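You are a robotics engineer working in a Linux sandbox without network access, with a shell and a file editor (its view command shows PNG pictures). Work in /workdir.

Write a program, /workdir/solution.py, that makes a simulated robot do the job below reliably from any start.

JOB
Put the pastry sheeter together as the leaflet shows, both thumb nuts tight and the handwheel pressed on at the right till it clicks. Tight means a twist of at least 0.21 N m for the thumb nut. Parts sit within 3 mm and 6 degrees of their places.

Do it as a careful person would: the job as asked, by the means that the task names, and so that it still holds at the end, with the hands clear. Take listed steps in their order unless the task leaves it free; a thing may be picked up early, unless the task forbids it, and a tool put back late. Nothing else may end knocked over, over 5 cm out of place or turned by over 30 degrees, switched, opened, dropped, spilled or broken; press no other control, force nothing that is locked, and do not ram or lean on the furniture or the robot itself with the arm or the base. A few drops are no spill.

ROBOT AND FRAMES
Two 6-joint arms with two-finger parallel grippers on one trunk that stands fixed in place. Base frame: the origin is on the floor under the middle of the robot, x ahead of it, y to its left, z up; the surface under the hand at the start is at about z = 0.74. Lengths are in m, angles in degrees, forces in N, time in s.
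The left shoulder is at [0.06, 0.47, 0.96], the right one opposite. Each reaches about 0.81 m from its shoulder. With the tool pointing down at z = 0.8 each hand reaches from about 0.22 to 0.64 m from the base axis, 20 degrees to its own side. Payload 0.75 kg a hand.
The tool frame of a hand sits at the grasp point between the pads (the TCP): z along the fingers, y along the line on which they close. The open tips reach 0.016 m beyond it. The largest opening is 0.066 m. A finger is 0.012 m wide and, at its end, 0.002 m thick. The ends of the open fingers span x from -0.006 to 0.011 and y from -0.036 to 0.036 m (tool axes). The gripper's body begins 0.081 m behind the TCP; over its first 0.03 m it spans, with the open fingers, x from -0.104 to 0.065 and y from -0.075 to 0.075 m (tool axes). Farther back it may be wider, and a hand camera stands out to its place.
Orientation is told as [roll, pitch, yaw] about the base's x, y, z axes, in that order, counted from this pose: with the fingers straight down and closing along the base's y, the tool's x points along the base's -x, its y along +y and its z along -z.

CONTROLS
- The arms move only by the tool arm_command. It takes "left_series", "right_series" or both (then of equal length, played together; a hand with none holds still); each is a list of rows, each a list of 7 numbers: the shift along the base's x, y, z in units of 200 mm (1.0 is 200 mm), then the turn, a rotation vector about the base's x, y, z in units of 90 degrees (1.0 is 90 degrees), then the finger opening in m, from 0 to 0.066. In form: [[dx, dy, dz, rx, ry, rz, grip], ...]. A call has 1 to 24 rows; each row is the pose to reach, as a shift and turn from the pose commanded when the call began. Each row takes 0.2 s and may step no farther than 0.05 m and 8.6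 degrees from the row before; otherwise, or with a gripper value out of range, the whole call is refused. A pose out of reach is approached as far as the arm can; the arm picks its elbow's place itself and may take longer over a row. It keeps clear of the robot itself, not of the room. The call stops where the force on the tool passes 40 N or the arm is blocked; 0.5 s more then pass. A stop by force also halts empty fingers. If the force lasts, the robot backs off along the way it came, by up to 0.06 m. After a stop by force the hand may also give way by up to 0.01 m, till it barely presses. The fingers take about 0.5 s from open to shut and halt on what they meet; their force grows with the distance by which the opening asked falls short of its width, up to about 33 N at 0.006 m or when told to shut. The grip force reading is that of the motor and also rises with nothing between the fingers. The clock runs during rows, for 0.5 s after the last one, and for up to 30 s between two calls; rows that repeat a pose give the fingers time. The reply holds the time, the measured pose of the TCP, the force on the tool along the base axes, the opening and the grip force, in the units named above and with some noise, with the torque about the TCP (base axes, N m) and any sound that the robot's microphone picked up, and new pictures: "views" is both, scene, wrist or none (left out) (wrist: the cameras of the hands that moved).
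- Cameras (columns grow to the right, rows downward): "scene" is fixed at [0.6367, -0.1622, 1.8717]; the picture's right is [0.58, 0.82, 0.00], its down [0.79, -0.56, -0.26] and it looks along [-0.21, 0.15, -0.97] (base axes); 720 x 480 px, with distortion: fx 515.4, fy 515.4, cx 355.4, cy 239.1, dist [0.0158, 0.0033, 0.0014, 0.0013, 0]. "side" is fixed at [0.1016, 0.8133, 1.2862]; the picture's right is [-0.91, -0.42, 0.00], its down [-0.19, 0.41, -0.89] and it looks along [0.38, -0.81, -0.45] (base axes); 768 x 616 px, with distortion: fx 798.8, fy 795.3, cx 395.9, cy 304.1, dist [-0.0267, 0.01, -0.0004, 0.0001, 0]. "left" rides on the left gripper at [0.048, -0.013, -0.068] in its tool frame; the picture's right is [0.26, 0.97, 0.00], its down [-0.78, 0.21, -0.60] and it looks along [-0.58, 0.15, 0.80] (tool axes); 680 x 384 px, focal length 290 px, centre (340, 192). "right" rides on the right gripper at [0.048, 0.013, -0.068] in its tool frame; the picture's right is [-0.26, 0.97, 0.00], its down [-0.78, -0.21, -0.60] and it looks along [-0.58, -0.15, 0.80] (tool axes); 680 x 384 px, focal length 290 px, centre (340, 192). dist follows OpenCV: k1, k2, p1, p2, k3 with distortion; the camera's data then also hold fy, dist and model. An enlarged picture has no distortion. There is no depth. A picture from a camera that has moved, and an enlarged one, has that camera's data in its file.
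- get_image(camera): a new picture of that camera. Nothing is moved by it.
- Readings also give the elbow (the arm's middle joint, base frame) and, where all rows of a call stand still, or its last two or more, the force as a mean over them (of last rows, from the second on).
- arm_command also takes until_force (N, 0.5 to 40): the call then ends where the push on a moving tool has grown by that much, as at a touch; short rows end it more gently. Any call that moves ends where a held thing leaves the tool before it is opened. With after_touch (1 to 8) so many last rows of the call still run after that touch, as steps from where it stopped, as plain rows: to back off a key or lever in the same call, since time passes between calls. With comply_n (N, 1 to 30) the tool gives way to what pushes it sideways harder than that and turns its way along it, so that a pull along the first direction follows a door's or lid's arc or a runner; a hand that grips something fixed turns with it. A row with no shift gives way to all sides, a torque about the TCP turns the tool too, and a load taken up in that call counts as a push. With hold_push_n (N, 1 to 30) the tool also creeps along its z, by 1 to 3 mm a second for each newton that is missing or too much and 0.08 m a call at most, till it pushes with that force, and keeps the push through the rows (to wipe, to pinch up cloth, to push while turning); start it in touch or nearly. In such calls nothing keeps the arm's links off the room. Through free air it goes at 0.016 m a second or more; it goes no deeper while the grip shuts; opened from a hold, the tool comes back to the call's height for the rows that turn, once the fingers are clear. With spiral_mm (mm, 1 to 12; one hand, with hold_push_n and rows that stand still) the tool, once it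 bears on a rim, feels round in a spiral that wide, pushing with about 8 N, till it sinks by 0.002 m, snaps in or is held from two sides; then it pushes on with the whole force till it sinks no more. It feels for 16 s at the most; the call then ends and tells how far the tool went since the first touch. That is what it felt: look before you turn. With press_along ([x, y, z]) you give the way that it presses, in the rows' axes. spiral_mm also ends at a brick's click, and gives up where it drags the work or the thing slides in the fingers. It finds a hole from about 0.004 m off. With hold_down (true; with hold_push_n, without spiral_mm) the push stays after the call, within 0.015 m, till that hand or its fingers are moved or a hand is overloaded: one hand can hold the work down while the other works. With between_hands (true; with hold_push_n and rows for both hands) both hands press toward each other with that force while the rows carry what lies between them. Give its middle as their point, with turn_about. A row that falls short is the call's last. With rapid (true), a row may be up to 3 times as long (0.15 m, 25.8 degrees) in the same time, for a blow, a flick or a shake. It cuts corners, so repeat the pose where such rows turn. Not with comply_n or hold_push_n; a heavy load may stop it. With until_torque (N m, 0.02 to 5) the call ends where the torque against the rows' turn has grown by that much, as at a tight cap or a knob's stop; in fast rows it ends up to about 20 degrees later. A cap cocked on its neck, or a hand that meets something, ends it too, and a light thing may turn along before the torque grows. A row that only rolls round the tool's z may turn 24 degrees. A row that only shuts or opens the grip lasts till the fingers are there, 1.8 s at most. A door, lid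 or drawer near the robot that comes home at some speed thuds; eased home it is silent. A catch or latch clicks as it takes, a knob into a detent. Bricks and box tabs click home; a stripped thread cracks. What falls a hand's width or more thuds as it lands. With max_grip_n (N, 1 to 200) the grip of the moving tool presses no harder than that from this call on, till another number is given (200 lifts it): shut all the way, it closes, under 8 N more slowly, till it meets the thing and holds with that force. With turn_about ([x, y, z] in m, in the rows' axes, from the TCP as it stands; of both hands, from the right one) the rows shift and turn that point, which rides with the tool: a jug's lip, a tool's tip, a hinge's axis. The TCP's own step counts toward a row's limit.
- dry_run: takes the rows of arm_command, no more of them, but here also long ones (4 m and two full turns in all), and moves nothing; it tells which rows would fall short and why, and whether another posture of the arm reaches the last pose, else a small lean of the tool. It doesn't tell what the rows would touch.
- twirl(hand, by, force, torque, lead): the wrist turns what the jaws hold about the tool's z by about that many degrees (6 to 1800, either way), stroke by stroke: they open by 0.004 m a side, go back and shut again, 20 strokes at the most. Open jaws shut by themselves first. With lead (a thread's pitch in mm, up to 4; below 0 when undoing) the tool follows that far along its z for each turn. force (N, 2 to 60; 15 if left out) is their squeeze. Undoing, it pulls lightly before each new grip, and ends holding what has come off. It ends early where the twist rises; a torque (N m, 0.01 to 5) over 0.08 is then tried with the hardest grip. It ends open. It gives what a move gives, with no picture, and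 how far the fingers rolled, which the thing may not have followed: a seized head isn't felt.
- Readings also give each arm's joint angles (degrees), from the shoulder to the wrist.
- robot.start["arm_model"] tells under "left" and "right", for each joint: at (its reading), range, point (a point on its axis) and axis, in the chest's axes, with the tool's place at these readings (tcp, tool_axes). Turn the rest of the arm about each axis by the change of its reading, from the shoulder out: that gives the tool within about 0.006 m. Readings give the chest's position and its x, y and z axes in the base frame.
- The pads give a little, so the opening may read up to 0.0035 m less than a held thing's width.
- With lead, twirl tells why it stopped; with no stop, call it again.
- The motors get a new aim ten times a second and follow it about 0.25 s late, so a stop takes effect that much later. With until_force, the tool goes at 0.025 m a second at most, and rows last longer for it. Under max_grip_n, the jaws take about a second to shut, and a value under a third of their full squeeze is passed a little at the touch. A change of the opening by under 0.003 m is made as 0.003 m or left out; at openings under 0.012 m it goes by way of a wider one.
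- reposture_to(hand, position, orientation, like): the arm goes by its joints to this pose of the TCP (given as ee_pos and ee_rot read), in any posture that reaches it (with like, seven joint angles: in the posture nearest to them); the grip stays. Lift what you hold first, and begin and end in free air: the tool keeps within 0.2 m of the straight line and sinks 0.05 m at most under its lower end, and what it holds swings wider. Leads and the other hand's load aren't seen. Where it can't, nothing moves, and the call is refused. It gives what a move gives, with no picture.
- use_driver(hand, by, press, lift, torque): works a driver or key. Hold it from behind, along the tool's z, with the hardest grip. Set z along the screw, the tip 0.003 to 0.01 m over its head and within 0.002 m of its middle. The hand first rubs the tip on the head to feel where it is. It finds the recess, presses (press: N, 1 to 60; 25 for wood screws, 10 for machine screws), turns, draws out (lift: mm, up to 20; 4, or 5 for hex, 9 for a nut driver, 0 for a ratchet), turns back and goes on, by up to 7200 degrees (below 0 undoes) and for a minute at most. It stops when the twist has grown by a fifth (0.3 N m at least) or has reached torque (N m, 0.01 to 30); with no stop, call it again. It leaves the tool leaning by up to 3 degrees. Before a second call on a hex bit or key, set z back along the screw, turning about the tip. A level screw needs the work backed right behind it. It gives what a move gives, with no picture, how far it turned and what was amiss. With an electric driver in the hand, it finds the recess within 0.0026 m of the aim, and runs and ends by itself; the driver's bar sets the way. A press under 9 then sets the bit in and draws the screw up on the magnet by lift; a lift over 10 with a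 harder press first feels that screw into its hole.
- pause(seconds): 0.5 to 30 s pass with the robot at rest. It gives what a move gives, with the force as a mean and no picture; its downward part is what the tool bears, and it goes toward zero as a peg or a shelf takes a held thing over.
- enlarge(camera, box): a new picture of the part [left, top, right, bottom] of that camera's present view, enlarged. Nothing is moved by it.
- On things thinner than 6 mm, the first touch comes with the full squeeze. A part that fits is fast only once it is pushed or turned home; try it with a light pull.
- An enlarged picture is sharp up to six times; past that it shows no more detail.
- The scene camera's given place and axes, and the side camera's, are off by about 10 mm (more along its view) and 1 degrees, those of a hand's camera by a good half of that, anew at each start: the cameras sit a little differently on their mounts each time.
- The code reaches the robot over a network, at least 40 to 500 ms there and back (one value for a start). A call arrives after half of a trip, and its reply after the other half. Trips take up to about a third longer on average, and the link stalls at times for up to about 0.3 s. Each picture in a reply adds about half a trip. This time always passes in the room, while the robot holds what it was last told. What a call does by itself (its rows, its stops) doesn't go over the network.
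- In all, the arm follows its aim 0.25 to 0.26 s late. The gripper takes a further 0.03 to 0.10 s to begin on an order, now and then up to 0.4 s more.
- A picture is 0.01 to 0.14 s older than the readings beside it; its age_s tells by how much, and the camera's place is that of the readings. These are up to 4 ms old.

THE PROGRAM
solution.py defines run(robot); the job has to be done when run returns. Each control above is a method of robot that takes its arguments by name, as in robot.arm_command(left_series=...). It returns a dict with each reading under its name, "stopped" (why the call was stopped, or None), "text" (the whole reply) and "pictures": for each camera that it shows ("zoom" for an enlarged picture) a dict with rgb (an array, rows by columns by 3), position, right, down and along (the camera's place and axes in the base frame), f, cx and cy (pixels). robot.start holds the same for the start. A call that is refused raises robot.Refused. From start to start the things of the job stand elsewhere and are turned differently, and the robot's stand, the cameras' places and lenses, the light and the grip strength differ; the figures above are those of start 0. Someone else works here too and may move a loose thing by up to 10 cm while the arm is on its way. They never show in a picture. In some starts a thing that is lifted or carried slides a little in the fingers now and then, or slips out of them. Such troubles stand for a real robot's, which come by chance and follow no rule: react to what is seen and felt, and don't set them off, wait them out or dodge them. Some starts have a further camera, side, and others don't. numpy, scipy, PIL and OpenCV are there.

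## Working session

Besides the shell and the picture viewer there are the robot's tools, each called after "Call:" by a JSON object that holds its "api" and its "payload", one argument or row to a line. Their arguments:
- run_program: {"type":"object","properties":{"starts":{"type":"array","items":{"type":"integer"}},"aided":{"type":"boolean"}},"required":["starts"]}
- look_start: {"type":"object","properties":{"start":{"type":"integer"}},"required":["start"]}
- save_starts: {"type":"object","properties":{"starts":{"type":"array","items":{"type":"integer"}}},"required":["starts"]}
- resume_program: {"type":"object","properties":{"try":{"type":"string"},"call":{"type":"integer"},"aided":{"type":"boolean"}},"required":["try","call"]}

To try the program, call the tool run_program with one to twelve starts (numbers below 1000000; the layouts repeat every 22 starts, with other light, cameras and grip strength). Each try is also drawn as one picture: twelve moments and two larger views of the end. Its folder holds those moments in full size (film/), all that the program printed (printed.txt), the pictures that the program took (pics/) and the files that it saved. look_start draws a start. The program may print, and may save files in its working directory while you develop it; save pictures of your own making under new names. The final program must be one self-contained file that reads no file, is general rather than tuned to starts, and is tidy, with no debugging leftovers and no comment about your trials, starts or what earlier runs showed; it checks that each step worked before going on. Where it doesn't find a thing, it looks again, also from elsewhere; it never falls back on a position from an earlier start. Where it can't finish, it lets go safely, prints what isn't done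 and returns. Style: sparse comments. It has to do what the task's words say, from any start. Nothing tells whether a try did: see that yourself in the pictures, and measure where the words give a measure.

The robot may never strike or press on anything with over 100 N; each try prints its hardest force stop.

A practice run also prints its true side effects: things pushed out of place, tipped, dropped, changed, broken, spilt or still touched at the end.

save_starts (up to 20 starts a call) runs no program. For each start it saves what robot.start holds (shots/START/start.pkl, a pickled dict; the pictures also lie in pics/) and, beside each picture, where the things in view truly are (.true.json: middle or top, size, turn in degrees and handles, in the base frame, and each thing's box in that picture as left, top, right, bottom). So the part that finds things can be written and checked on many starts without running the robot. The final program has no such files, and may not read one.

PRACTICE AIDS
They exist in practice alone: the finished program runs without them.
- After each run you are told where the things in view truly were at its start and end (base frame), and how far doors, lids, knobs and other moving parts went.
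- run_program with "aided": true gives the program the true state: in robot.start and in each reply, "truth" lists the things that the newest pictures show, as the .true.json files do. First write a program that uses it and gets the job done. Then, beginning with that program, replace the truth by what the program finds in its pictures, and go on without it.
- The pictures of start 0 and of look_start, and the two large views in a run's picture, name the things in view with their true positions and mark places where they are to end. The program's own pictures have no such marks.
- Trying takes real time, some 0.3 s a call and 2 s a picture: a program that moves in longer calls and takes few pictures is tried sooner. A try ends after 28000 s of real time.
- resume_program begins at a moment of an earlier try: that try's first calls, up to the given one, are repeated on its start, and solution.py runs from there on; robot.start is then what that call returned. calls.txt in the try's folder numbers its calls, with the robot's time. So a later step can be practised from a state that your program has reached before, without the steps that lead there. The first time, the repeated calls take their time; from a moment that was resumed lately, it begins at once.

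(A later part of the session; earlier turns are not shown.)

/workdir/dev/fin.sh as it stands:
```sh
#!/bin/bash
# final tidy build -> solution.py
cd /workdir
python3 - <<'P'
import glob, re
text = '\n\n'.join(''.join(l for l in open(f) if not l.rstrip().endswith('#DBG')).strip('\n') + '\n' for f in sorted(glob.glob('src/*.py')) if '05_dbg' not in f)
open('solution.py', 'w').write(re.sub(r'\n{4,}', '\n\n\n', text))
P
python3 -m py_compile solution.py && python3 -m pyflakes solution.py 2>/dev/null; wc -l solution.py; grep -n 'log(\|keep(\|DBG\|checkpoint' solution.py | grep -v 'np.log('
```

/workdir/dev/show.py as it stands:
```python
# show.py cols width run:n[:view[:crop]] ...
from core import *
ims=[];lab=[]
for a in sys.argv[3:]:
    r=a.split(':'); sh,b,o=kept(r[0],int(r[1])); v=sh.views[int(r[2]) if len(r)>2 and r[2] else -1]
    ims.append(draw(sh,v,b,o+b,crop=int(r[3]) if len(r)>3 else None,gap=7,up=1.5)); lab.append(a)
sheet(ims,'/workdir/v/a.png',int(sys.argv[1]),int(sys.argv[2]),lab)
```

```bash
cd /workdir; cat src/88_handling.py
```

```text
# ---------------------------------------------------------------- taking and leaving parts

class Fitting:
    """A held part on its way into its seat; heights are distances still to go."""

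    def __init__(self, arm, hold):
        self.arm, self.hold, self.seat, self.bias = arm, hold, hold.seat, np.zeros(3)

    def tool(self, height, lean=0.0):
        return pose(self.bias + self.seat.lean * lean - self.seat.way * height) @ self.hold.T @ inv(self.arm.load.T)

    def height(self):
        ends = self.seat.kind.ends
        return ((apply(self.hold.T, ends) - apply(self.arm.tool @ self.arm.load.T, ends)) @ self.seat.way).max()

    def aim_off(self):
        """Shifts the aim against the way that the part has strayed from the seat's axis."""
        stray = offset(self.arm.tool @ self.arm.load.T, self.hold.T)[:3]
        self.bias = np.clip(-0.5 * stray, -1.2 * MM, 1.2 * MM) * (np.abs(self.seat.way + self.seat.lean / MM) < 0.5)

    def error(self): #DBG
        return offset(self.arm.tool @ self.arm.load.T, self.hold.T) / UNITS #DBG

    def poise(self, height, lean):
        """Stops short of a gate, with the arm's heading right; the other joints move on the way in."""
        for _ in range(3):
            path = self.arm.trace([self.tool(height, lean)])
            self.arm.follow(path, 0.011)
            log('  above', self.error()) #DBG
            if abs(self.arm.q[0] - path[-1][0]) < 0.07 * DEG:
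                break

    def centre(self):
        """Slides the part to the middle of a seat that leaves it free one way."""
        for _ in range(5):
            stray = offset(self.arm.tool @ self.arm.load.T, self.hold.T)[:3] * self.seat.free
            if norm(stray) > 0.5 * MM:
                self.arm.line(moved(self.arm.tool, -stray), free=False)
                log('  centre', self.error()) #DBG


class Handling(Workplace):

    def loose(self, kind):
        return [p for p in self.parts if p.kind is kind and not p.seat]

    def find(self, *kinds):
        """Looks for the missing parts of these kinds, first from the fixed camera and then from the hands."""
        def scan(shot, camera, count):
            self.hunt(shot, camera, self.kinds.values())
            for kind in filter(self.missing, kinds):
                self.rummage(shot, camera, kind, count)

        scan(self.overview(), 'scene', 4)
        falls = [kind.fall[:2] for kind in kinds if kind.fall is not None]
        for x, y in falls + list(itertools.product((-0.14, 0.07), (0.36, 0.12, -0.12, -0.36))):
            if any(map(self.missing, kinds)) and (arm := self.look_at(np.array([x, y, 0]), (0.28, 0.4))):
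                scan(arm.shoot(), arm.side, 2)

    def take_stock(self, kind):
        """Finds the loose parts of all other kinds anew, in case one has been moved or mistaken."""
        self.take_turn(None)
        self.parts = [p for p in self.parts if p.seat or p.kind is kind]
        self.find()

    def look_at(self, place, distances=(0.17, 0.26), rating=lambda camera: -2 * camera[2, 2]):
        """Brings a free hand's camera to bear on a place from the pose that rates best. Returns that arm."""
        views = [(rating(camera) - 0.3 * cost - 0.3 * arm.parked, arm, q) for arm in self.arms if not arm.load
                 for q, cost, camera in self.viewpoints(arm, place, distances, 0.05)]
        if not views:
            return None
        _, arm, q = max(views, key=lambda v: v[0])
        self.take_turn(arm)
        arm.travel(q, self.terrain(), WIDE)
        return arm

    def recheck(self, arm, part):
        """Looks at a loose part from close by, and finds it again if it has moved a little."""
        kind, place, level = part.kind, part.centre, part.level
        shot = arm.shoot(around(place, min(kind.shape.radius, 0.06) + 0.006))
        others = self.bodies(part)
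        located = search(part, [shot], [part], others, resting(part, 3 * MM, 3 * DEG, 2 * MM), 0.8 * MM, 800, 2, 4)
        if located.score < 0.65 and kind.long:
            located = search(part, [shot], [part], others, resting(part, 10 * MM, 6 * DEG, 2 * MM), 1.2 * MM, 3000, 4, 4)
        merit, rank = appraise(shot, part, located, others, 0.75)
        log(f' recheck {part.name} {located.score:.2f} {merit:.2f} n {located.count}', tell(part.T), 'by', (part.centre - place) / MM) #DBG
        for fits, enough in ((lying, 1 if kind.small and place[2] < 0.03 else 0.6),
                             (tumbled, 0.52 if kind.fall is None else 0.68)):
            if merit < enough or part.missed and kind.fall is not None:
                other = identify(shot, kind, place, 0.016 if kind.small else 0.04, others, 0.7, fits)
                log(f'   {fits.__name__} {other[1]:.2f} rank {other[0]:.2f} vs {rank:.2f}', other[2] and tell(other[2].T)) #DBG
                if other[0] > rank and other[0] > rank * reluctance(shot, part, other[2].T):
                    rank, merit, part.T = other[0], other[1], other[2].T
        keep('recheck', shot, [part], others) #DBG
        if merit < 0.42:
            self.forget(part)
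            raise Trouble(f'the {kind.name} is no longer where it was')
        # The height of a part that lies level is better known than the hand's, or than one picture tells.
        sunk = (place - part.centre) * Z
        if level and part.level and norm(sunk) < 10 * MM:
            lift = np.clip(sunk, -3.5 * MM, 3.5 * MM)
            if norm(sunk - lift):
                part.T = moved(part.T, sunk - lift)
                search(part, [shot], [part], others, resting(part, 3 * MM, 1 * DEG, 0.02 * MM), 0.8 * MM, 800, 2, 4)
                log('   raised', tell(part.T)) #DBG
            part.T, arm.fix = moved(part.T, lift), moved(arm.fix, lift)

    def forget(self, part):
        self.parts.remove(part)
        part.kind.fall = part.centre

    def study(self, part):
        """Looks at a part from a side that shows which way up it is."""
        arm = self.look_at(part.centre, rating=lambda T: -4 * abs(unit(part.centre - T[:3, 3]) @ part.T[:3, 0]) - T[2, 2])
        if arm:
            self.recheck(arm, part)

    def approach(self, part, seat, move):
        """Brings a hand near the part. Returns the move, or another that suits the part's true pose."""
        for attempt in range(4):
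            if not move:
                break
            self.take_turn(move.arm)
            near, terrain = backed_off(move.start.tool), self.terrain()
            part.failures.append((move.arm, move.start.tool))
            move.arm.go(near, terrain, WIDE if terrain.clearance(apply(near, hand_points(WIDE))) == 4 else move.start.opening)
            part.failures.pop()
            self.recheck(move.arm, part)
            T, angle = part.kind.likeness(part.T, move.start.T)
            shift = norm(offset(T @ move.grasp.T, move.start.tool)[:3])
            if angle < 12 * DEG and shift < (8 + 3 * attempt) * MM:
                cramped, move.start.opening = room(self.terrain(part), T @ move.grasp.T, move.grasp.width)
                if cramped < 3 or (shift < 2 * MM or attempt > 1) and np.isfinite(cramped):
                    move.start.T = T
                    return move
            move = plan(self, part, seat)
        raise Trouble(f'the {part.name} keeps eluding the hand')

    def pick(self, part, move):
        arm, T = move.arm, move.start.T @ move.grasp.T
        part.failures.append((arm, T))
        arm.set_grip(move.start.opening)
        arm.line(moved(T, 0.7 * offset(backed_off(T), T)), moved(T, 1.0 * MM * Z))
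        miss = arm.reach(T, 2.2 * MM, 4)
        log(f' at grasp', offset(arm.tool, T) / UNITS) #DBG
        if miss < 3.5 * MM:
            if move.grasp.groping:
                arm.line(moved(T, -0.013 * Z), pace=0.004, free=False)
            arm.set_grip(0)
        log(f' shut {arm.opening/MM:.1f} of {move.grasp.width/MM:.1f} force', arm.reply[arm.side + '_gripper_force'], offset(arm.tool, T) / UNITS) #DBG
        if miss >= 3.5 * MM or not arm.spans(move.grasp.width):
            arm.set_grip(max(move.start.opening, min(arm.opening + 6 * MM, WIDE)))
            arm.line(backed_off(T))
            part.missed = miss < 3.5 * MM
            raise Trouble(f'the fingers missed the {part.name}')
        self.parts.remove(part)
        load = inv(arm.tool) @ move.start.T
        load[1, 3] -= (inv(arm.tool) @ T)[1, 3]
        arm.take(Part(part.kind, load), move.grasp.width)
        self.lift(arm, 0.04, 1)
        self.feel(arm, arm.shoot(arm.load_box()))

    def lift(self, arm, rise, margin):
        """Raises the hand until it is clear by that margin, after drawing a wheel off the shaft."""
        stops, shaft = [arm.tool], self.seats[-1]
        if arm.load and norm(offset(arm.tool @ arm.load.T, shaft.T)[:3]) < 0.025 and arm.load.kind is shaft.kind:
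            stops.append(moved(arm.tool, -0.025 * shaft.way))
        stops.append(arm.above(moved(stops[-1], rise * Z), self.terrain(), margin))
        if norm(offset(stops[-1], arm.tool)) > 0.5 * MM:
            arm.line(*stops[1:], free=False)

    def fetch(self, seat):
        """Picks up a part for the seat, first one that lies askew in it."""
        self.reserved = []
        if self.missing(seat.kind):
            self.find(seat.kind)
        if not self.loose(seat.kind):
            raise Trouble(f'no {seat.kind.name} is in sight')
        part = min(self.loose(seat.kind), key=lambda p: (norm(p.centre[:2] - seat.T[:2, 3]) > 0.04, p.tries // 2, -p.centre[1]))
        part.tries += 1
        doubtful = part.tries == 1 and not part.parting and (abs(part.T[2, 0]) > 0.5 or part.centre[2] > 0.045)
        move = not doubtful and plan(self, part, seat)
        if not move:
            self.study(part)
            move = plan(self, part, seat)
        if not move or move.cost > 3 * REGRASP:
            other, aside = make_room(self, part, seat, move.cost if move else np.inf)
            if other:
                return self.pick(other, self.approach(other, None, aside))
        return self.pick(part, self.approach(part, seat, move) if move else self.go_back(part))

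    def go_back(self, part):
        """Brings the hand back to where it let the part go. Returns the move that grips it there."""
        move, part.parting = part.parting, None
        shift = move and apply(part.T @ move.grasp.T, TIP) - apply(move.start.tool, TIP)
        if not move or norm(shift) > 8 * MM:
            raise Trouble(f'no grasp takes the {part.name} to its place')
        T = moved(move.start.tool, np.r_[shift[:2], max(shift[2], 0)])
        move.start.T, move.grasp.T = part.T, inv(part.T) @ T
        self.take_turn(move.arm)
        move.arm.go(backed_off(T), self.terrain(), move.start.opening)
        move.arm.sight(move.arm.shoot(), [FRAME], self.bodies())
        return move

    def feel(self, arm, shot, settled=False):
        """Finds how the part sits between the fingers. Returns how far it has shifted."""
        if arm.opening < 0.8 * MM:
            raise Trouble(f'the {arm.load.name} has slipped out')
        tool = shot.T @ inv(arm.model.mount)
        part, shots = Part(arm.load.kind, tool @ arm.load.T), [Shot(shot.T, shot.views, shot.riders[:1])]
        if part.kind.long and norm((part.centre - FRAME.centre)[:2]) < 0.12:
            shots.append(self.witness(part))
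        start, best = part.T, None
        for slip, grain, count in ((0, 0.55, 300), (1, 0.7, 600), (4, 1.4, 1800), (8, 2, 3000)):
            part.T = start
            located, sway = search_held(part, tool, shots, self.bodies(), gripped(start, tool, slip, settled), grain * MM, count)
            if best is None or located.evidence > best.evidence + 7 * slip ** 0.5 + 0.015 * best.count:
                best, correction = located, sway
            if slip and best.score > max(0.65, arm.load.score - 0.1):
                break
        part.T = correction @ best.T #DBG
        log(f' feel {best.score:.2f} n {best.count} slip {slip}', offset(inv(tool) @ best.T, arm.load.T) / UNITS, 'sway', offset(correction @ tool, tool) / UNITS, 'sd', np.sqrt(np.diag(np.linalg.inv(best.information))) / UNITS) #DBG
        for s, tag in zip(shots, ('feel', 'witness')): keep(tag, s, [part], self.bodies()) #DBG
        if best.score < 0.3 and (best.count > 100 or not part.kind.long):
            raise Trouble(f'the {part.name} cannot be made out in the hand')
        arm.load.T, arm.load.score, arm.fix = inv(tool) @ best.T, best.score, correction @ arm.fix
        return norm(apply(best.T @ inv(start) @ tool, -0.07 * Z) - apply(tool, -0.07 * Z))

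    def feel_steady(self, arm, shot):
        if self.feel(arm, shot, True) > 7 * MM:
            raise Trouble(f'the {arm.load.name} has shifted in the fingers')

    def align(self, arm, seat, thorough=False):
        """Measures the sheeter and the held part in one shot, or the sheeter from aside if it is hidden."""
        shot = arm.shoot(np.vstack([arm.load_box(), arm.load_box() + seat.way * 0.03]))
        if arm.sight(shot, [FRAME], self.bodies()) < 150 and thorough and self.peek(arm, shot):
            shot = arm.shoot(arm.load_box())
        self.feel_steady(arm, shot)

    def peek(self, arm, shot):
        """Steps aside to where the load hides least of the sheeter, sights that and comes back."""
        here, terrain, vantages = arm.tool, self.terrain(), []
        for step in itertools.product((-0.06, 0, 0.06), (-0.08, 0, 0.08), [0.025]):
            T = moved(here, np.array(step))
            if arm.postures(T[None])[1][0] < 4 and terrain.clearance(arm.outline(moved(T, -0.02 * Z), arm.opening)) == 4:
                aside = Shot(T @ arm.model.mount, shot.views[:1], shot.riders)
                vantages.append((len(aside.visible(shot.views[0], FRAME, self.bodies())[0]), T))
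        if vantages:
            arm.line(moved(here, 0.012 * Z), max(vantages, key=lambda v: v[0])[1], pace=0.02)
            arm.sight(arm.shoot(FRAME.shape.vertices), [FRAME], self.bodies())
            arm.line(moved(here, 0.012 * Z), pace=0.02)
        return bool(vantages)

    def enter(self, fitting, gate):
        """Tries the part against the guides, lightly, until it slips in between them."""
        arm, seat = fitting.arm, fitting.seat
        inside = max(gate - 7 * MM, fitting.hold.release - 3 * MM)
        fresh = fitting.height() < gate + 0.05
        for attempt in range(6):
            fitting.poise(gate + 6 * MM + 5 * norm(seat.lean), -2)
            if not fresh:
                self.align(arm, seat)
                if norm(np.cross(offset(fitting.tool(0, -2), arm.tool)[:3], seat.way)) > 1.2 * MM:
                    fitting.poise(gate + 6 * MM + 5 * norm(seat.lean), -2)
            ramp = []
            if seat.lean.any():
                arm.line(fitting.tool(gate + 3.5 * MM, -2), pace=0.004, free=False)
                ramp = [fitting.tool(gate + 1.5 * MM, 1.2)]
            arm.line(*ramp, fitting.tool(inside, 0.8), pace=0.004, free=False)
            log('  peck ', fitting.error()) #DBG
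            if seat.kind.long:
                self.feel(arm, arm.shoot(arm.load_box()), True)
            if fitting.height() < gate - 2.5 * MM:
                fitting.bias = np.zeros(3)
                return
            fitting.aim_off()
            if norm(offset(fitting.tool(0), fitting.hold.tool)[3:]) > 8 * DEG:
                raise Trouble(f'the {seat.label} has turned in the fingers')
            arm.line(moved(arm.tool, -0.008 * seat.way), fitting.tool(gate + 0.012 + 5 * norm(seat.lean), -2))
            fresh = attempt % 3 != 1
        raise Trouble(f'the {seat.label} does not enter')

    def let_go(self, arm, opening):
        """Opens the fingers and draws the hand back. Returns the part."""
        part = Part(arm.load.kind, arm.tool @ arm.load.T)
        here = arm.tool
        part.parting = Move(arm, Grasp(inv(arm.load.T), arm.width, 0), [Hold(part.T, here, opening, 0, None)] * 2, 0)
        arm.line(here, free=False)
        arm.set_grip(opening)
        arm.take(None, 0)
        self.parts.append(part)
        arm.line(backed_off(here), free=False)
        return part

    def set_down(self, arm, move=None, blind=False):
        """Leaves the load where the move ends, on the mat or in its holder, or else where that is easiest."""
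        for drop in (0, 2, 8, 20):
            move = move or plan(self, arm.load, None, arm, drop=drop * MM)
        if not move:
            raise Trouble(f'there is no room to leave the {arm.load.name}')
        hold, kind = move.end, arm.load.kind
        arm.hover(moved(hold.T @ inv(arm.load.T), 0.025 * Z), self.terrain())
        if not blind and any(norm(offset(hold.T, T)[:3]) < 1 * MM for T in kind.racked):
            hold.seat = Seat(kind, kind.name, hold.T, 13)
            self.align(arm, hold.seat, True)
            self.enter(Fitting(arm, hold), *hold.seat.gates)
        elif not blind:
            self.feel_steady(arm, arm.shoot(arm.load_box()))
            arm.reach(moved(hold.T @ inv(arm.load.T), 6 * MM * Z), 1.5 * MM, 2)
        arm.line(moved(hold.T @ inv(arm.load.T), -4 * MM * Z), pace=0.004, free=False)
        log(' set down', offset(arm.tool @ arm.load.T, hold.T) / UNITS) #DBG
        part = self.let_go(arm, hold.opening)
        part.T = pose(part.T[:3, 3] * [1, 1, 0] + hold.T[2, 3] * Z, hold.T[:3, :3])
        if blind or move.drop or kind.leans and not part.level:
            self.forget(part)

    def recover(self):
        """Draws the hands up into free air after trouble, and sees what they still hold."""
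        for arm in self.arms:
            arm.adrift = True
            if arm.load:
                arm.set_grip(0)
                if arm.opening < 0.8 * MM:
                    arm.load.kind.fall = apply(arm.tool, arm.load.centre)
                    arm.take(None, 0)
                elif not arm.spans(arm.width):
                    arm.width = arm.opening + 0.8 * MM
            if not arm.load and arm.opening > arm.grip + 4 * MM:
                arm.set_grip(arm.opening + 8 * MM)
            if not arm.parked:
                self.lift(arm, 0, 2)
            try:
                if arm.load:
                    self.feel(arm, arm.shoot(arm.load_box()), True)
            except Trouble:
                self.set_down(arm, blind=True)

    def abandon(self, arm):
        """Lowers the load where it is, onto whatever lies under it."""
        gap = self.terrain().headroom(arm.outline(arm.tool, arm.opening))[0]
        arm.line(moved(arm.tool, -max(gap, 0) * Z), pace=0.008, free=False)
        self.let_go(arm, min(arm.opening + 0.012, WIDE))

    def stand_back(self):
        """Sets down whatever is still held and parks both arms."""
        for attempt, leave in enumerate([self.set_down] * 3 + [self.abandon] * 2):
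            try:
                if attempt in (1, 2):
                    self.recover()
                for arm in self.arms:
                    if arm.load:
                        leave(arm)
                return self.take_turn(None)
            except (Trouble, self.robot.Refused) as trouble:
                print(f'While standing back: {trouble}.')
```

```bash
cd /workdir; cat runs/049_start1274/printed.txt | tail -30; ls runs/049_start1274/keep | sed -n 50,62p; cd dev; python3 show.py 3 560 049_start1274:54 049_start1274:55 049_start1274:56 049_start1274:57 049_start1274:58 049_start1274:59
```

```text
Giving up: no lower bearing is in sight.
Not done: right lower bearing, steel roller, left gap block, right gap block, wooden roller, left top block, right top block, back dough table, front dough table, finger guard, bridge plate, left thumb nut, right thumb nut, handwheel.
050.pkl
051.pkl
052.pkl
053.pkl
054.pkl
055.pkl
056.pkl
057.pkl
058.pkl
059.pkl
060.pkl
061.pkl
062.pkl
```

View /workdir/v/a.png

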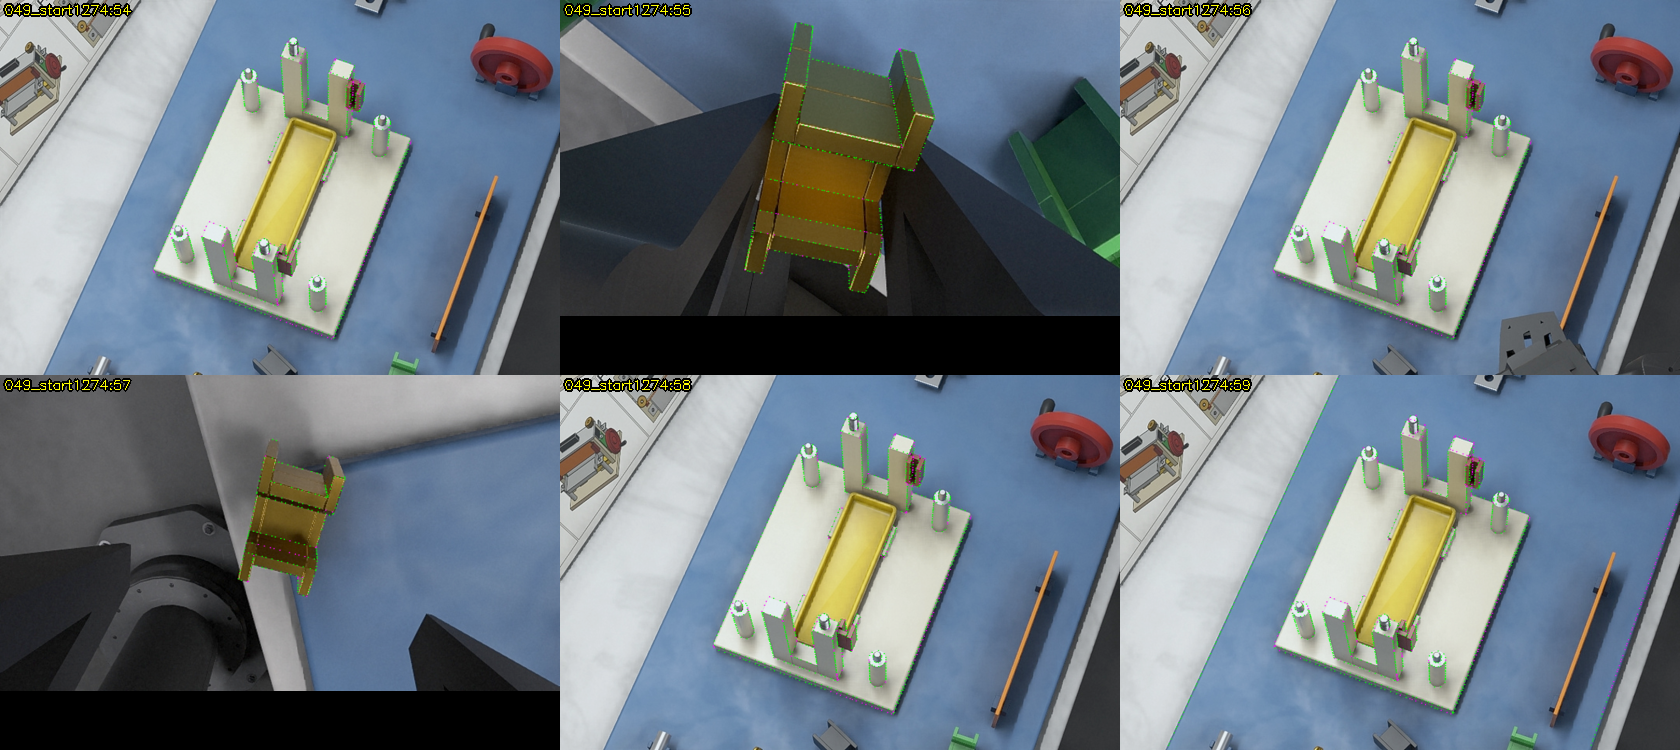

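```bash
cd /workdir; cat src/85_plan.py
```

```text
# ---------------------------------------------------------------- choosing grasps

HOVER, REGRASP = 0.045, 7.0
CRAMPED = [16, 5, 1.2, 0.2, 0]


def backed_off(tools):
    """Tool poses drawn back from a grasp, half along the fingers and half upwards."""
    tools = np.array(tools)
    tools[..., :3, 3] += HOVER * unit(Z - tools[..., :3, 2])
    return tools


def room(terrain, T, width):
    """How cramped the open hand is at T and on its way there, and the opening that suits."""
    out = backed_off(T)[:3, 3] - T[:3, 3]
    best, shut = (np.inf, 0), apply(T, hand_points(width)[:2 * len(FINGER_POINTS)])
    for spare, penalty in ((13 * MM, 0), (6 * MM, 0.7)):
        opening = min(width + spare, WIDE)
        if best[0] > penalty:
            hand = apply(T, hand_points(opening))
            gaps = terrain.headroom(np.vstack([hand, shut, hand[::2] + 0.25 * out, hand[1::2] + 0.6 * out]))
            if gaps[0] > -2.5 * MM and terrain.clearance(np.vstack([hand[-len(PALM_POINTS):], hand[::2] + out])) > 2:
                best = min(best, (CRAMPED[(gaps >= 0).sum()] + penalty, opening))
    return best


def blindness(arm, kind, grasp):
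    """How uncertain the hand's camera leaves the ends of a part that is held by this grasp."""
    if arm not in grasp.doubts:
        fingers = Body(finger_shape(grasp.width), inv(arm.model.mount), margin=2.5 * MM)
        shot = Shot(grasp.T @ arm.model.mount, [arm.view], [fingers])
        P, t = shot.visible(arm.view, Body(kind.shape, pose()), (), 3)
        keep = arm.view.contains(arm.view.project(apply(inv(shot.T), P)), 15)
        sight = P[keep] - shot.T[:3, 3]
        g = unit(np.cross(t[keep], sight)) * arm.view.f / norm(sight, axis=1, keepdims=True)
        J = np.hstack([g, np.cross(P[keep], g)]) / 3
        covariance = np.linalg.inv(J.T @ J + gripped(pose(), grasp.T, 1))
        slopes = [lever(pose(), end)[:3] for end in kind.ends]
        grasp.doubts[arm] = np.sqrt(max(np.linalg.eigvalsh(A @ covariance @ A.T)[-1] for A in slopes))
    return grasp.doubts[arm]


class Station:
    """A pose of a part, and what it costs each arm to hold it there by each grasp.

    The costs leave out the obstacles until refine has been called. A part that is let go there settles at then."""

    def __init__(self, kind, T, grasps, arms, seat=None, askew=0.8, then=None):
        self.grasps, self.arms, self.seat, self.exact, self.then = grasps, arms, seat, False, then or self
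        poses = T @ (seat.turns if seat else kind.twins)
        tools = poses[:, None] @ np.array([g.T for g in grasps])
        sideways = np.array([bool(seat) and abs(g.T[2, 1]) > 0.9 and kind.long and g.width > 0.04 for g in grasps])
        twin, self.index = np.nonzero((tools[..., 2, 2] < -0.25) & (np.abs(tools[..., 2, 1]) < askew) | sideways)
        tools = tools[twin, self.index]
        floor = 0 if T[2, 3] > 0 and beyond_mat(T[:3, 3])[0] < -0.05 else BENCH
        above = (tools[:, 2, :3] @ HAND_CORNERS.T).min(1) + tools[:, 2, 3] > floor
        self.poses, self.tools, self.index = poses[twin[above]], tools[above], self.index[above]
        stops = [self.tools, backed_off(self.tools)]
        if seat:
            stops[1] = pose(-seat.way * (seat.gates[0] + 0.02)) @ self.tools
        self.strain = np.full((len(arms), len(self.tools)), np.inf)
        if len(self.tools):
            lean = (np.arccos(np.clip(-self.tools[:, 2, 2], -1, 1)) / (45 * DEG)) ** 2
            for i, arm in enumerate(arms):
                self.strain[i] = arm.postures(np.vstack(stops), kind.weight)[1].reshape(len(stops), -1).max(0)
            self.strain = self.strain * (1 if seat else 0.6) + 0.4 * lean + (seat.awkwardness(self.poses) if seat else 0)
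        self.openings, self.releases = np.zeros((2, len(self.tools)))
        self._tabulate()

    def _tabulate(self):
        self.costs = np.full((len(self.arms), len(self.grasps)), np.inf)
        for costs, strain in zip(self.costs, self.strain):
            np.minimum.at(costs, self.index, strain)

    def refine(self, terrain, failures=()):
        for arm, tool in failures:
            alike = np.abs(np.einsum('nij,ij->nj', self.tools[:, :3, 1:3], tool[:3, 1:3])).min(1)
            self.strain[self.arms.index(arm)] += 4 * alike ** 12
        rises = np.unique(np.array([0.1, 0.5, 1]) * self.seat.drop) if self.seat else [0]
        for k in np.flatnonzero(np.isfinite(self.strain).any(0)):
            best = np.inf
            for rise in rises:
                if best > 100 * rise:
                    T = moved(self.tools[k], -self.seat.way * rise) if rise else self.tools[k]
                    cost, opening = room(terrain, T, self.grasps[self.index[k]].width)
                    if cost + 100 * rise < best:
                        best, self.openings[k], self.releases[k] = cost + 100 * rise, opening, rise
            for strain, arm in zip(self.strain, self.arms):
                strain[k] += best if terrain.clearance(arm.forearm(self.tools[k])) == 4 else np.inf
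                if self.seat and self.seat.kind.long and np.isfinite(strain[k]):
                    strain[k] += 0.7 * np.log(max(blindness(arm, self.seat.kind, self.grasps[self.index[k]]) / MM, 1)) ** 2
        self.exact = True
        self._tabulate()
        return self

    def hold(self, arm, grasp):
        k = np.where(self.index == grasp, self.strain[arm], np.inf).argmin()
        return Hold(self.poses[k], self.tools[k], self.openings[k], self.releases[k], self.seat)


class Hold:
    """Where a part is taken or left, how wide the fingers open there, and how early they let go."""

    def __init__(self, T, tool, opening, release, seat):
        self.T, self.tool, self.opening, self.release, self.seat = T, tool, opening, release, seat


class Move:
    """The first leg of a route, along which a part is taken and left at holds in turn."""

    def __init__(self, arm, grasp, holds, cost, drop=0.0):
        self.arm, self.grasp, self.holds, self.cost, self.drop = arm, grasp, holds, cost, drop
        self.start, self.end = holds[:2]


def set_down_poses(place, part, ignore):
    """Poses in which the part can be left on free stretches of the mat, where both arms get near."""
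    kind, cell = part.kind, 5
    free = Terrain(place.bodies(part, *ignore) + [LEAFLET] + place.reserved).heights[1, ::cell, ::cell] < 0
    spare = cv2.distanceTransform(free.astype(np.uint8), cv2.DIST_L2, 5) * cell * MM
    xy = (np.mgrid[:free.shape[0], :free.shape[1]].transpose(1, 2, 0) * cell + CORNER) * MM
    inside = np.minimum(xy - np.array([MAT_X[0], MAT_Y[0]]) * MM, np.array([MAT_X[1], MAT_Y[1]]) * MM - xy).min(-1)
    spare[inside < (0.006 if kind.small else -0.02)] = 0
    far = np.array([norm(xy - arm.shoulder[:2], axis=-1) for arm in place.arms])
    rests = kind.rests[:3] if kind.small else kind.rests[:1]
    for heading in [h for rest in rests for h in kind.headings(rest, 12)]:
        foot = np.zeros((61, 61), np.uint8)
        foot[tuple(np.round(apply(heading, kind.skin)[:, :2] / (cell * MM)).astype(int).T + 30)] = 1
        gap = np.minimum(cv2.erode(spare, foot), 0.045)
        vacant = (gap > 0.009) & (inside > kind.verge)
        for rating, count, apart in ((far.max(0) - 2 * gap, 7, 0.035), (np.abs(far - 0.5).min(0) - 3 * gap, 4, 0.12)):
            for _ in range(count):
                if vacant.any():
                    spot = xy[vacant][rating[vacant].argmin()]
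                    vacant &= norm(xy - spot, axis=-1) > apart
                    yield pose([*spot, 0]) @ heading


def plan(place, part, seat, holder=None, ignore=(), drop=0.0):
    """The next move that brings the part towards its seat, by way of the mat if need be, or None.

    Without a seat the part is only put aside, drop above the mat. With a holder it is in that arm's hand already."""
    kind, arms, terrain = part.kind, place.arms, place.terrain(part, *ignore)
    grasps = kind.grasps + ([Grasp(inv(holder.load.T), holder.width, 0)] if holder else [])
    grip, never = np.array([g.cost for g in grasps]), np.full((len(arms), len(grasps)), np.inf)
    goal = seat and Station(kind, seat.T, grasps, arms, seat).refine(terrain, seat.failures)
    if holder:
        start, first = None, never.copy()
        first[arms.index(holder), -1] = 0
    else:
        start = Station(kind, part.T, grasps, arms).refine(terrain, part.failures)
        first = start.costs + grip
    spots = []
    if np.isfinite(first).any() and (not goal or (first + goal.costs).min() > first.min() + (grip + goal.costs).min() + REGRASP):
        leans = kind.leans if (holder.tool @ part.T if holder else part.T)[2, :3] @ kind.rests[0][2, :3] < 0.5 else []
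        spots = [Station(kind, T, grasps, arms, askew=0.2) for T in kind.racked]
        for T in set_down_poses(place, part, ignore):
            level = Station(kind, moved(T, drop * Z), grasps, arms, askew=0.6 if drop else 0.2 if goal else 0.3)
            spots += [level] + [Station(kind, T @ lean, grasps, arms, askew=0.6, then=level) for lean in leans]
    while True:
        leaving = np.array([s.costs for s in spots] + [never])
        taking = np.array([s.then.costs for s in spots] + [never]) + grip
        to_go, lying = [goal.costs if goal else never], []
        for _ in range(3):
            lying.append((taking + (to_go[-1] if goal else 0)).min((1, 2)) + REGRASP)
            to_go.append(np.minimum(to_go[-1], (leaving + lying[-1][:, None, None]).min(0)))
        total = first + to_go[-1]
        if np.isinf(total.min()):
            return None
        arm, grasp = held = np.unravel_index(total.argmin(), total.shape)
        route = [(start, held)]
        for k in (2, 1, 0):
            if to_go[k + 1][held] < to_go[k][held]:
                spot = (leaving[:, held[0], held[1]] + lying[k]).argmin()
                route.append((spots[spot], held))
                held = np.unravel_index((taking[spot] + (to_go[k] if goal else 0)).argmin(), total.shape)
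                route.append((spots[spot].then, held))
        if all(station.exact for station, _ in route[1:]):
            holds = [station and station.hold(*how) for station, how in route + [(goal, held)]]
            move = Move(arms[arm], grasps[grasp], holds, total.min(), drop)
            log(f' plan {seat.label if seat else kind.name + " aside"}: {move.arm.side} g{grasp} w{move.grasp.width/MM:.0f} cost {move.cost:.1f} via {len(route) // 2}', [round(float(s.costs[h]), 1) for s, h in route + [(goal, held)] if s], #DBG
                'tilt', [round(np.degrees(np.arccos(-(h.T @ move.grasp.T)[2, 2]))) for h in (move.start, move.end) if h], #DBG
                f'open {move.end.opening/MM:.0f} rel {move.end.release/MM:.0f}', tell(move.end.T) if route[1:] else '') #DBG
            return move
        for spot, _ in route[1:]:
            if not spot.exact:
                spot.refine(terrain)


def make_room(place, part, seat, limit):
    """A loose part that bars a route cheaper than limit, and the move that puts it aside."""
    others = [p for p in place.parts if not p.seat and p is not part and p.kind.holder is None]
    wanted = plan(place, part, seat, ignore=others)
    if wanted:
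        points = np.vstack([apply(h.tool, hand_points(h.opening)) for h in wanted.holds]
                           + [apply(h.T, part.kind.skin) for h in wanted.holds[1:-1:2]])
        others = [p for p in others if Terrain([p]).clearance(points[points[:, 2] > -5 * MM]) < 4]
        place.reserved = [Body(shape, T) for h in wanted.holds
                          for shape, T in ((part.shape, h.T), (PALM, h.tool), (finger_shape(WIDE), h.tool))]
        for other in others if wanted.cost + 3 * len(others) < limit else ():
            if move := plan(place, other, None):
                return other, move
    place.reserved = []
    return None, None


def guiding_hold(place, part, seat):
    """The arm and the hold that pinch the part's higher end right above its place in the seat."""
    end = max(apply(part.T, part.kind.ends), key=lambda point: point[2])
    station = Station(part.kind, moved(seat.T, (end - seat.T[:3, 3]) * Z), part.kind.guides, place.arms)
    station.strain[:, norm(station.tools[:, :3, 3] - end, axis=1) > part.shape.radius] = np.inf
    costs = station.refine(place.terrain(part)).costs
    arm, grasp = np.unravel_index(costs.argmin(), costs.shape)
    if np.isinf(costs[arm, grasp]):
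        raise Trouble(f'no hand can guide the {seat.label}')
    log(f' guide {place.arms[arm].side} {costs[arm, grasp]:.1f}', tell(station.hold(arm, grasp).tool)) #DBG
    return place.arms[arm], station.hold(arm, grasp)


def pressing_pose(place, wheel):
    """The arm and its tool pose that set the shut fingertips on the middle of the wheel most stiffly."""
    angles = np.array(list(itertools.product(range(-45, 46, 15), range(35, 81, 5), range(0, 360, 15))))
    tools = np.tile(np.eye(4), (len(angles), 1, 1))
    tools[:, :3, :3] = Rotation.from_euler('ZXZ', angles, True).as_matrix() @ DOWN
    tools[:, :3, 3] = apply(wheel.T, -8 * MM * Y) - tools[:, :3, :3] @ TIP
    terrain, hand, best = place.terrain(wheel), hand_points(0), (np.inf, None, None)
    for arm in place.arms:
        arm.fix = np.eye(4)
        costs = np.maximum(*(arm.postures(pose(y * Y) @ tools)[1] for y in (-0.05, 0.01))) + 4 * (1 - tools[:, 1, 2] ** 2)
        for k in np.argsort(costs):
            if costs[k] >= best[0]:
                break
            points = apply(tools[k], hand[hand[:, 2] < 8 * MM])
            level = min(terrain.clearance(points), (wheel.distance(points).min() > MARGINS).sum())
            if level and terrain.clearance(arm.forearm(tools[k])) == 4 and costs[k] + CRAMPED[level] < best[0]:
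                best = costs[k] + CRAMPED[level], arm, tools[k]
                log(' pressing', arm.side, angles[k], f'{costs[k]:.1f} level {level}') #DBG
    if best[1] is None:
        raise Trouble('no hand can press on the handwheel')
    return best[1:]


def widest_stroke(place, nut, seat):
    """The arm and its tool poses that turn a seated nut farthest clockwise, leaning least."""
    terrain, best = place.terrain(nut), (-np.inf, None, None)
    for arm, tilt in itertools.product(place.arms, range(-60, 66, 5)):
        arm.fix = np.eye(4)
        grasp = at(0, 0, 12.5, turn(Y * tilt * DEG) @ DOWN) @ at(-3, 0, -10)
        tools = np.array([seat.T @ inv(spin) @ grasp for spin in spins(Z, 48)] * 2)
        q, cost = arm.postures(tools)
        cost = np.maximum(cost, arm.postures(pose(0.03 * Z) @ tools)[1])
        for k in np.flatnonzero(cost[:48] < 4):
            if terrain.clearance(apply(tools[k], hand_points(0.042))) < 2 or terrain.clearance(arm.forearm(tools[k])) < 4:
                cost[k::48] = np.inf
        for first, count in itertools.product(range(48), range(8, 12)):
            run = slice(first, first + count)
            pace = np.abs(np.diff(q[run], axis=0)).max() / (7.5 * DEG)
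            if cost[run].max() < 4 and pace < 2.5:
                rating = 4 * np.log(count) - cost[run].max() - pace - (tilt / 40) ** 2 - (tilt < 0)
                best = max(best, (rating, arm, tools[run]), key=lambda b: b[0])
    if best[1] is None:
        raise Trouble(f'no hand can turn the {seat.label}')
    log(f' stroke {best[1].side} {best[0]:.1f} n {len(best[2])} tilt', round(np.degrees(np.arccos(-best[2][0][2, 2]))), 'cam up', best[2][0][2, 0] > 0) #DBG
    return best[1:]
```

```bash
cd /workdir; grep -n "verge" src/*.py; cat src/90_job.py
```

```text
src/40_parts.py:137:        self.holder, self.weight, self.fall, self.verge = holder, weight, None, 0.02
src/40_parts.py:155:        rest, self.verge = self.rests[0], 2 * radius * MM
src/85_plan.py:131:        vacant = (gap > 0.009) & (inside > kind.verge)
# ---------------------------------------------------------------- the job

PITCH = 1.25 * MM
TIGHT = 0.24
PATIENCE = 8


class Job(Handling):

    def slide_in(self, fitting):
        arm, seat = fitting.arm, fitting.seat
        for gate in seat.gates:
            self.enter(fitting, gate)
        if seat.label in STOP_AT: raise Halt() #DBG
        depth, aim = max(fitting.hold.release, seat.short), min(fitting.hold.release, fitting.height())
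        fitting.bias = seat.snug * np.sign((fitting.hold.T[:3, 2] * X).round(2))
        for push in (0, 5, 12, 20):
            arm.line(fitting.tool(aim - push * MM), pace=0.004 if seat.short else 0.008, free=False)
            log('  down ', push, fitting.error()) #DBG
            if fitting.height() < depth + 2 * MM:
                return
        if fitting.height() > min(depth + 6 * MM, seat.gates[-1] - 3 * MM):
            raise Trouble(f'the {seat.label} sticks on the way in')

    def insert(self, arm, hold):
        seat, fitting = hold.seat, Fitting(arm, hold)
        clear = seat.gates[0] + 0.014
        arm.hover(fitting.tool(clear), self.terrain())
        self.align(arm, seat, True)
        arm.heard.clear()
        seat.failures.append((arm, hold.tool))
        try:
            self.slide_in(fitting)
            fitting.centre()
        except Trouble:
            arm.line(moved(arm.tool, -seat.way * max(clear - fitting.height(), 0.005)), free=False)
            raise
        part = self.let_go(arm, hold.opening)
        part.seat = seat
        self.inspect(arm, part, not seat.short or arm.clicked and not seat.screwed)

    def measure(self, shots, part, home):
        """Fits a part that was left at its seat. Returns the score, whether it sits right, and whether that is sure."""
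        seat, others, best = part.seat, self.bodies(part), None
        gap = np.clip(seat.distance(part.T), 0, 0 if home else seat.gates[-1])
        expected = moved(seat.nearest(part.T), -seat.way * gap)
        for scale in (1, 3):
            part.T = expected
            prior = stiffness((1 + 2 * np.abs(seat.way + seat.free)) * MM * scale, (2 + 10 * seat.axle) * DEG * scale)
            located = search(part, shots, [part], others, prior, 0.7 * MM * scale ** 0.5, 600 * scale, 2, 4)
            if best is None or located.score > best.score + 0.05:
                best = located
            if best.score > 0.65:
                break
        part.T = best.T
        tell_ends(shots, part, others)
        seated = seat.nearest(part.T)
        gap = np.clip(seat.distance(part.T), 0, 0 if home else seat.gates[-1] - 5.5 * MM)
        middle = part.shape.centre * (not seat.short)
        shift = norm(apply(part.T, middle) - apply(seated, middle) + seat.way * gap)
        slant, spread = norm(offset(part.T, seated)[3:]), np.sqrt(np.trace(np.linalg.inv(best.information)[:3, :3]))
        log(f' inspect {seat.label} {best.score:.2f} n {best.count}', offset(part.T, seated) / UNITS, 'sd', np.sqrt(np.diag(np.linalg.inv(best.information))) / UNITS) #DBG
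        keep('inspect', shots[-1], [part], others) #DBG
        shifted = shift > (2.1 if seat.free.any() else 2.4 if home or seat.screwed else 4) * MM
        tilted = slant > (3.5 if not seat.short else 5.5 if home else 10 if seat.screwed else 15) * DEG
        sure = shift + 2 * spread < 3 * MM and not seat.free.any()
        return best.score, best.score > 0.45 and not shifted and not tilted, sure

    def inspect(self, arm, part, home):
        """Makes sure that a part is at home in its seat, or else that it is well on its way."""
        seat, shots = part.seat, []

        def rating(camera):
            sights = [unit(part.centre - T[:3, 3]) for T in [camera] + [s.T for s in shots]]
            aside = Shot(camera, shots[0].views[:1], shots[0].riders)
            seen = len(aside.visible(aside.views[0], part, self.bodies(), 2)[0])
            novelty = norm(np.cross(sights[0], sights[1:]), axis=1).min()
            return np.log(seen + 1) + 2 * norm(np.cross(sights[0], seat.way)) + novelty

        if not arm:
            raise Trouble(f'neither hand can look at the {seat.label}')
        while arm:
            shots.append(arm.shoot(apply(seat.nearest(part.T), part.shape.vertices)))
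            arm.sight(shots[-1], [FRAME], self.bodies())
            score, right, sure = self.measure(shots, part, home)
            if right and (sure or len(shots) > 1) or len(shots) > 2:
                break
            arm = self.look_at(part.centre, rating=rating)
        if not right:
            part.seat = None
            if score < 0.45:
                self.forget(part)
            raise Trouble(f'the {seat.label} does not sit right')
        seat.done = home

    def coax(self, part, seat):
        """Centres an end that has landed on top of its pin with a pinch, so that it drops on."""
        part.tries += 1
        arm, hold = guiding_hold(self, part, seat)
        self.take_turn(arm)
        arm.go(backed_off(hold.tool), self.terrain(), hold.opening)
        arm.sight(arm.shoot(), [FRAME], self.bodies())
        arm.reach(moved(hold.tool, 0.3 * offset(backed_off(hold.tool), hold.tool)), 2 * MM)
        arm.reach(hold.tool, 1.2 * MM, 5)
        arm.set_grip(0)
        log(f' pinched {arm.opening/MM:.1f}', offset(arm.tool, hold.tool) / UNITS) #DBG
        arm.set_grip(hold.opening)
        arm.line(backed_off(hold.tool))
        part.seat = seat
        self.inspect(arm, part, True)

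    def twist(self, arm, tools, axis):
        """The twist that a nut holds out in a slow stroke, less the friction of the arm's joints."""
        arm.set_grip(0.04)
        arm.line(*tools[::-1], pace=0.02)
        readings = []
        for k in range(1, 13):
            arm.line(moved(tools[0], np.r_[0, 0, 0, -4 * k * DEG * Z], axis), free=False)
            readings.append(arm.wrench(axis)[1][2])
            if k == 3:
                arm.set_grip(0)
        arm.set_grip(0.04)
        log('  twists', np.array(readings)) #DBG
        return np.mean(sorted(readings)[-2:]) - np.mean(readings[:3])

    def screw(self, nut):
        """Turns a nut down its stud until the pads slip on it."""
        seat = nut.seat
        arm, tools = widest_stroke(self, nut, seat)
        axis, height = seat.T[:3, 3], np.clip(seat.distance(nut.T), 0, seat.short + 1 * MM)
        gain, twists = PITCH * (len(tools) - 1) / 48, []
        self.take_turn(arm)
        arm.go(backed_off(moved(tools[-1], height * Z)), self.terrain(), 0.04)
        arm.sight(arm.shoot(), [FRAME], self.bodies())
        arm.reach(moved(tools[-1], height * Z), 2 * MM)
        while height > -1.5 * MM and not (len(twists) > 5 and min(twists[-2:]) > np.median(twists) + 0.1):
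            height -= gain
            poses, path = pose(max(height, 0) * Z) @ tools, [arm.q]
            for T in poses[::-1]:
                path.insert(0, arm.readings(T, path[0]))
            if not arm.stroke(path[:-1], 0.04) or not arm.spans(28.5 * MM):
                break
            nut.T = moved(seat.T, max(height, 0) * Z)
            twists.append(arm.wrench(axis)[1][2])
        log(f'  strokes {len(twists)} h {height/MM:.1f} op {arm.opening/MM:.1f}', np.array(twists)) #DBG
        twist = self.twist(arm, poses, axis)
        arm.line(backed_off(arm.tool))
        self.follow_sheeter()
        self.inspect(arm, nut, twist > TIGHT)
        if not seat.done:
            raise Trouble(f'the {seat.label} holds only {twist:.2f} N m')
        print(f'The {seat.label} holds {twist:.2f} N m.')

    def press_home(self, wheel):
        """Presses on the middle of the wheel, harder step by step, until it clicks."""
        (arm, T), way = pressing_pose(self, wheel), wheel.seat.way
        self.take_turn(arm)
        arm.go(moved(T, -0.045 * way), self.terrain(), 0)
        arm.sight(arm.shoot(), [FRAME], self.bodies())
        arm.reach(moved(T, -6 * MM * way), 2 * MM)
        arm.heard.clear()
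        try:
            arm.line(moved(T, (wheel.seat.distance(wheel.T) - wheel.seat.short) * way), pace=0.004, free=False)
            for force in range(3, 37, 3):
                arm.press(moved(T, way * max(offset(arm.tool, T)[:3] @ way, 0)), force * way)
                if arm.clicked or norm(np.cross(offset(arm.tool, T)[:3], way)) > 7 * MM:
                    break
        finally:
            arm.line(arm.tool, moved(T, -0.045 * way), free=False, grip=0)
        self.follow_sheeter()
        self.inspect(arm, wheel, arm.clicked)
        if not wheel.seat.done:
            raise Trouble('the handwheel has not clicked')
        print('The handwheel has clicked.')

    def advance(self, seat):
        """Takes the next step towards filling a seat."""
        self.follow_sheeter()
        for part in self.parts:
            if part.seat is seat and seat.short:
                return self.screw(part) if seat.screwed else self.press_home(part)
            if part.seat is seat:
                return self.inspect(self.look_at(part.centre), part, True)
        arm = next((a for a in self.arms if a.load), None)
        if not arm:
            for part in self.loose(seat.kind):
                if seat.kind.guides and part.tries < 2 and seat.catches(part.T):
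                    return self.coax(part, seat)
            return self.fetch(seat)
        move = plan(self, arm.load, seat, arm) if arm.load.kind is seat.kind else None
        return self.insert(arm, move.end) if move and move.end.seat else self.set_down(arm, move)

    def fill(self, seat):
        troubles, upset = [], False
        for _ in range(40):
            log('==', seat.label) #DBG
            try:
                if upset:
                    upset = False
                    self.recover()
                    if len(troubles) % 3 == 0 and not any(arm.load for arm in self.arms):
                        self.take_stock(seat.kind)
                upset = True
                self.advance(seat)
                upset = False
            except (Trouble, self.robot.Refused, np.linalg.LinAlgError) as trouble:
                log('TROUBLE', trouble) #DBG
                troubles.append(trouble)
            checkpoint(self) #DBG
            if seat.done:
                return
            if len(troubles) > PATIENCE:
                raise troubles[-1]
        raise Trouble(f'the {seat.label} gets no nearer to its place')


def run(robot):
    job = Job(robot)
    try:
        job.set_up()
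        job.find(*job.kinds.values())
        checkpoint(job) #DBG
        for seat in job.seats:
            job.fill(seat)
    except Exception as trouble:
        print(f'Giving up: {trouble}.')
    job.stand_back()
    undone = [seat.label for seat in job.seats if not seat.done]
    print(f'Not done: {", ".join(undone)}.' if undone else 'The sheeter is put together.')
```

```bash
cd /workdir; diff -r src src_bak_049 && echo same; dev/fin.sh; awk 'length>130' solution.py | wc -l; grep -n "open(\|pickle\|environ\|truth\|STOP_AT\|Halt" solution.py; head -40 solution.py; grep -c '#' solution.py; grep -n '#' solution.py | grep -v '^[0-9]*:# ---' | cut -c1-160
```

```text
same
2825 solution.py
0
"""Assembles the pastry sheeter.

Every part has a small CAD model whose edges are fitted to the pictures. The world
frame sits on the mat under the middle of the sheeter: x away from the robot, y to
the left, z up. Lengths are in metres, but shapes are drawn in millimetres.
"""
import functools
import itertools

import cv2
import numpy as np
from scipy.optimize import least_squares
from scipy.spatial import ConvexHull
from scipy.spatial.transform import Rotation

MM = 1e-3
DEG = np.pi / 180
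X, Y, Z = np.eye(3)
norm = np.linalg.norm


def unit(v):
    v = np.asarray(v, float)
    return v / np.maximum(norm(v, axis=-1, keepdims=True), 1e-12)


def turn(vector):
    return cv2.Rodrigues(np.asarray(vector, float))[0]


def turn_vector(R):
    return Rotation.from_matrix(R).as_rotvec()


def pose(p=(0, 0, 0), R=None):
    T = np.eye(4)
    T[:3, 3] = p
    if R is not None:
        T[:3, :3] = R
    return T
17
178:        # The few edges across a slender part tell as much as its long sides.
956:    # The hand's camera has to see one end of the guard.
1280:        # Near its limit the shoulder lifts only slowly.
1962:                # The leaflet's place is known only roughly, but it stands behind what has rolled against it.
2356:        # The height of a part that lies level is better known than the hand's, or than one picture tells.
```

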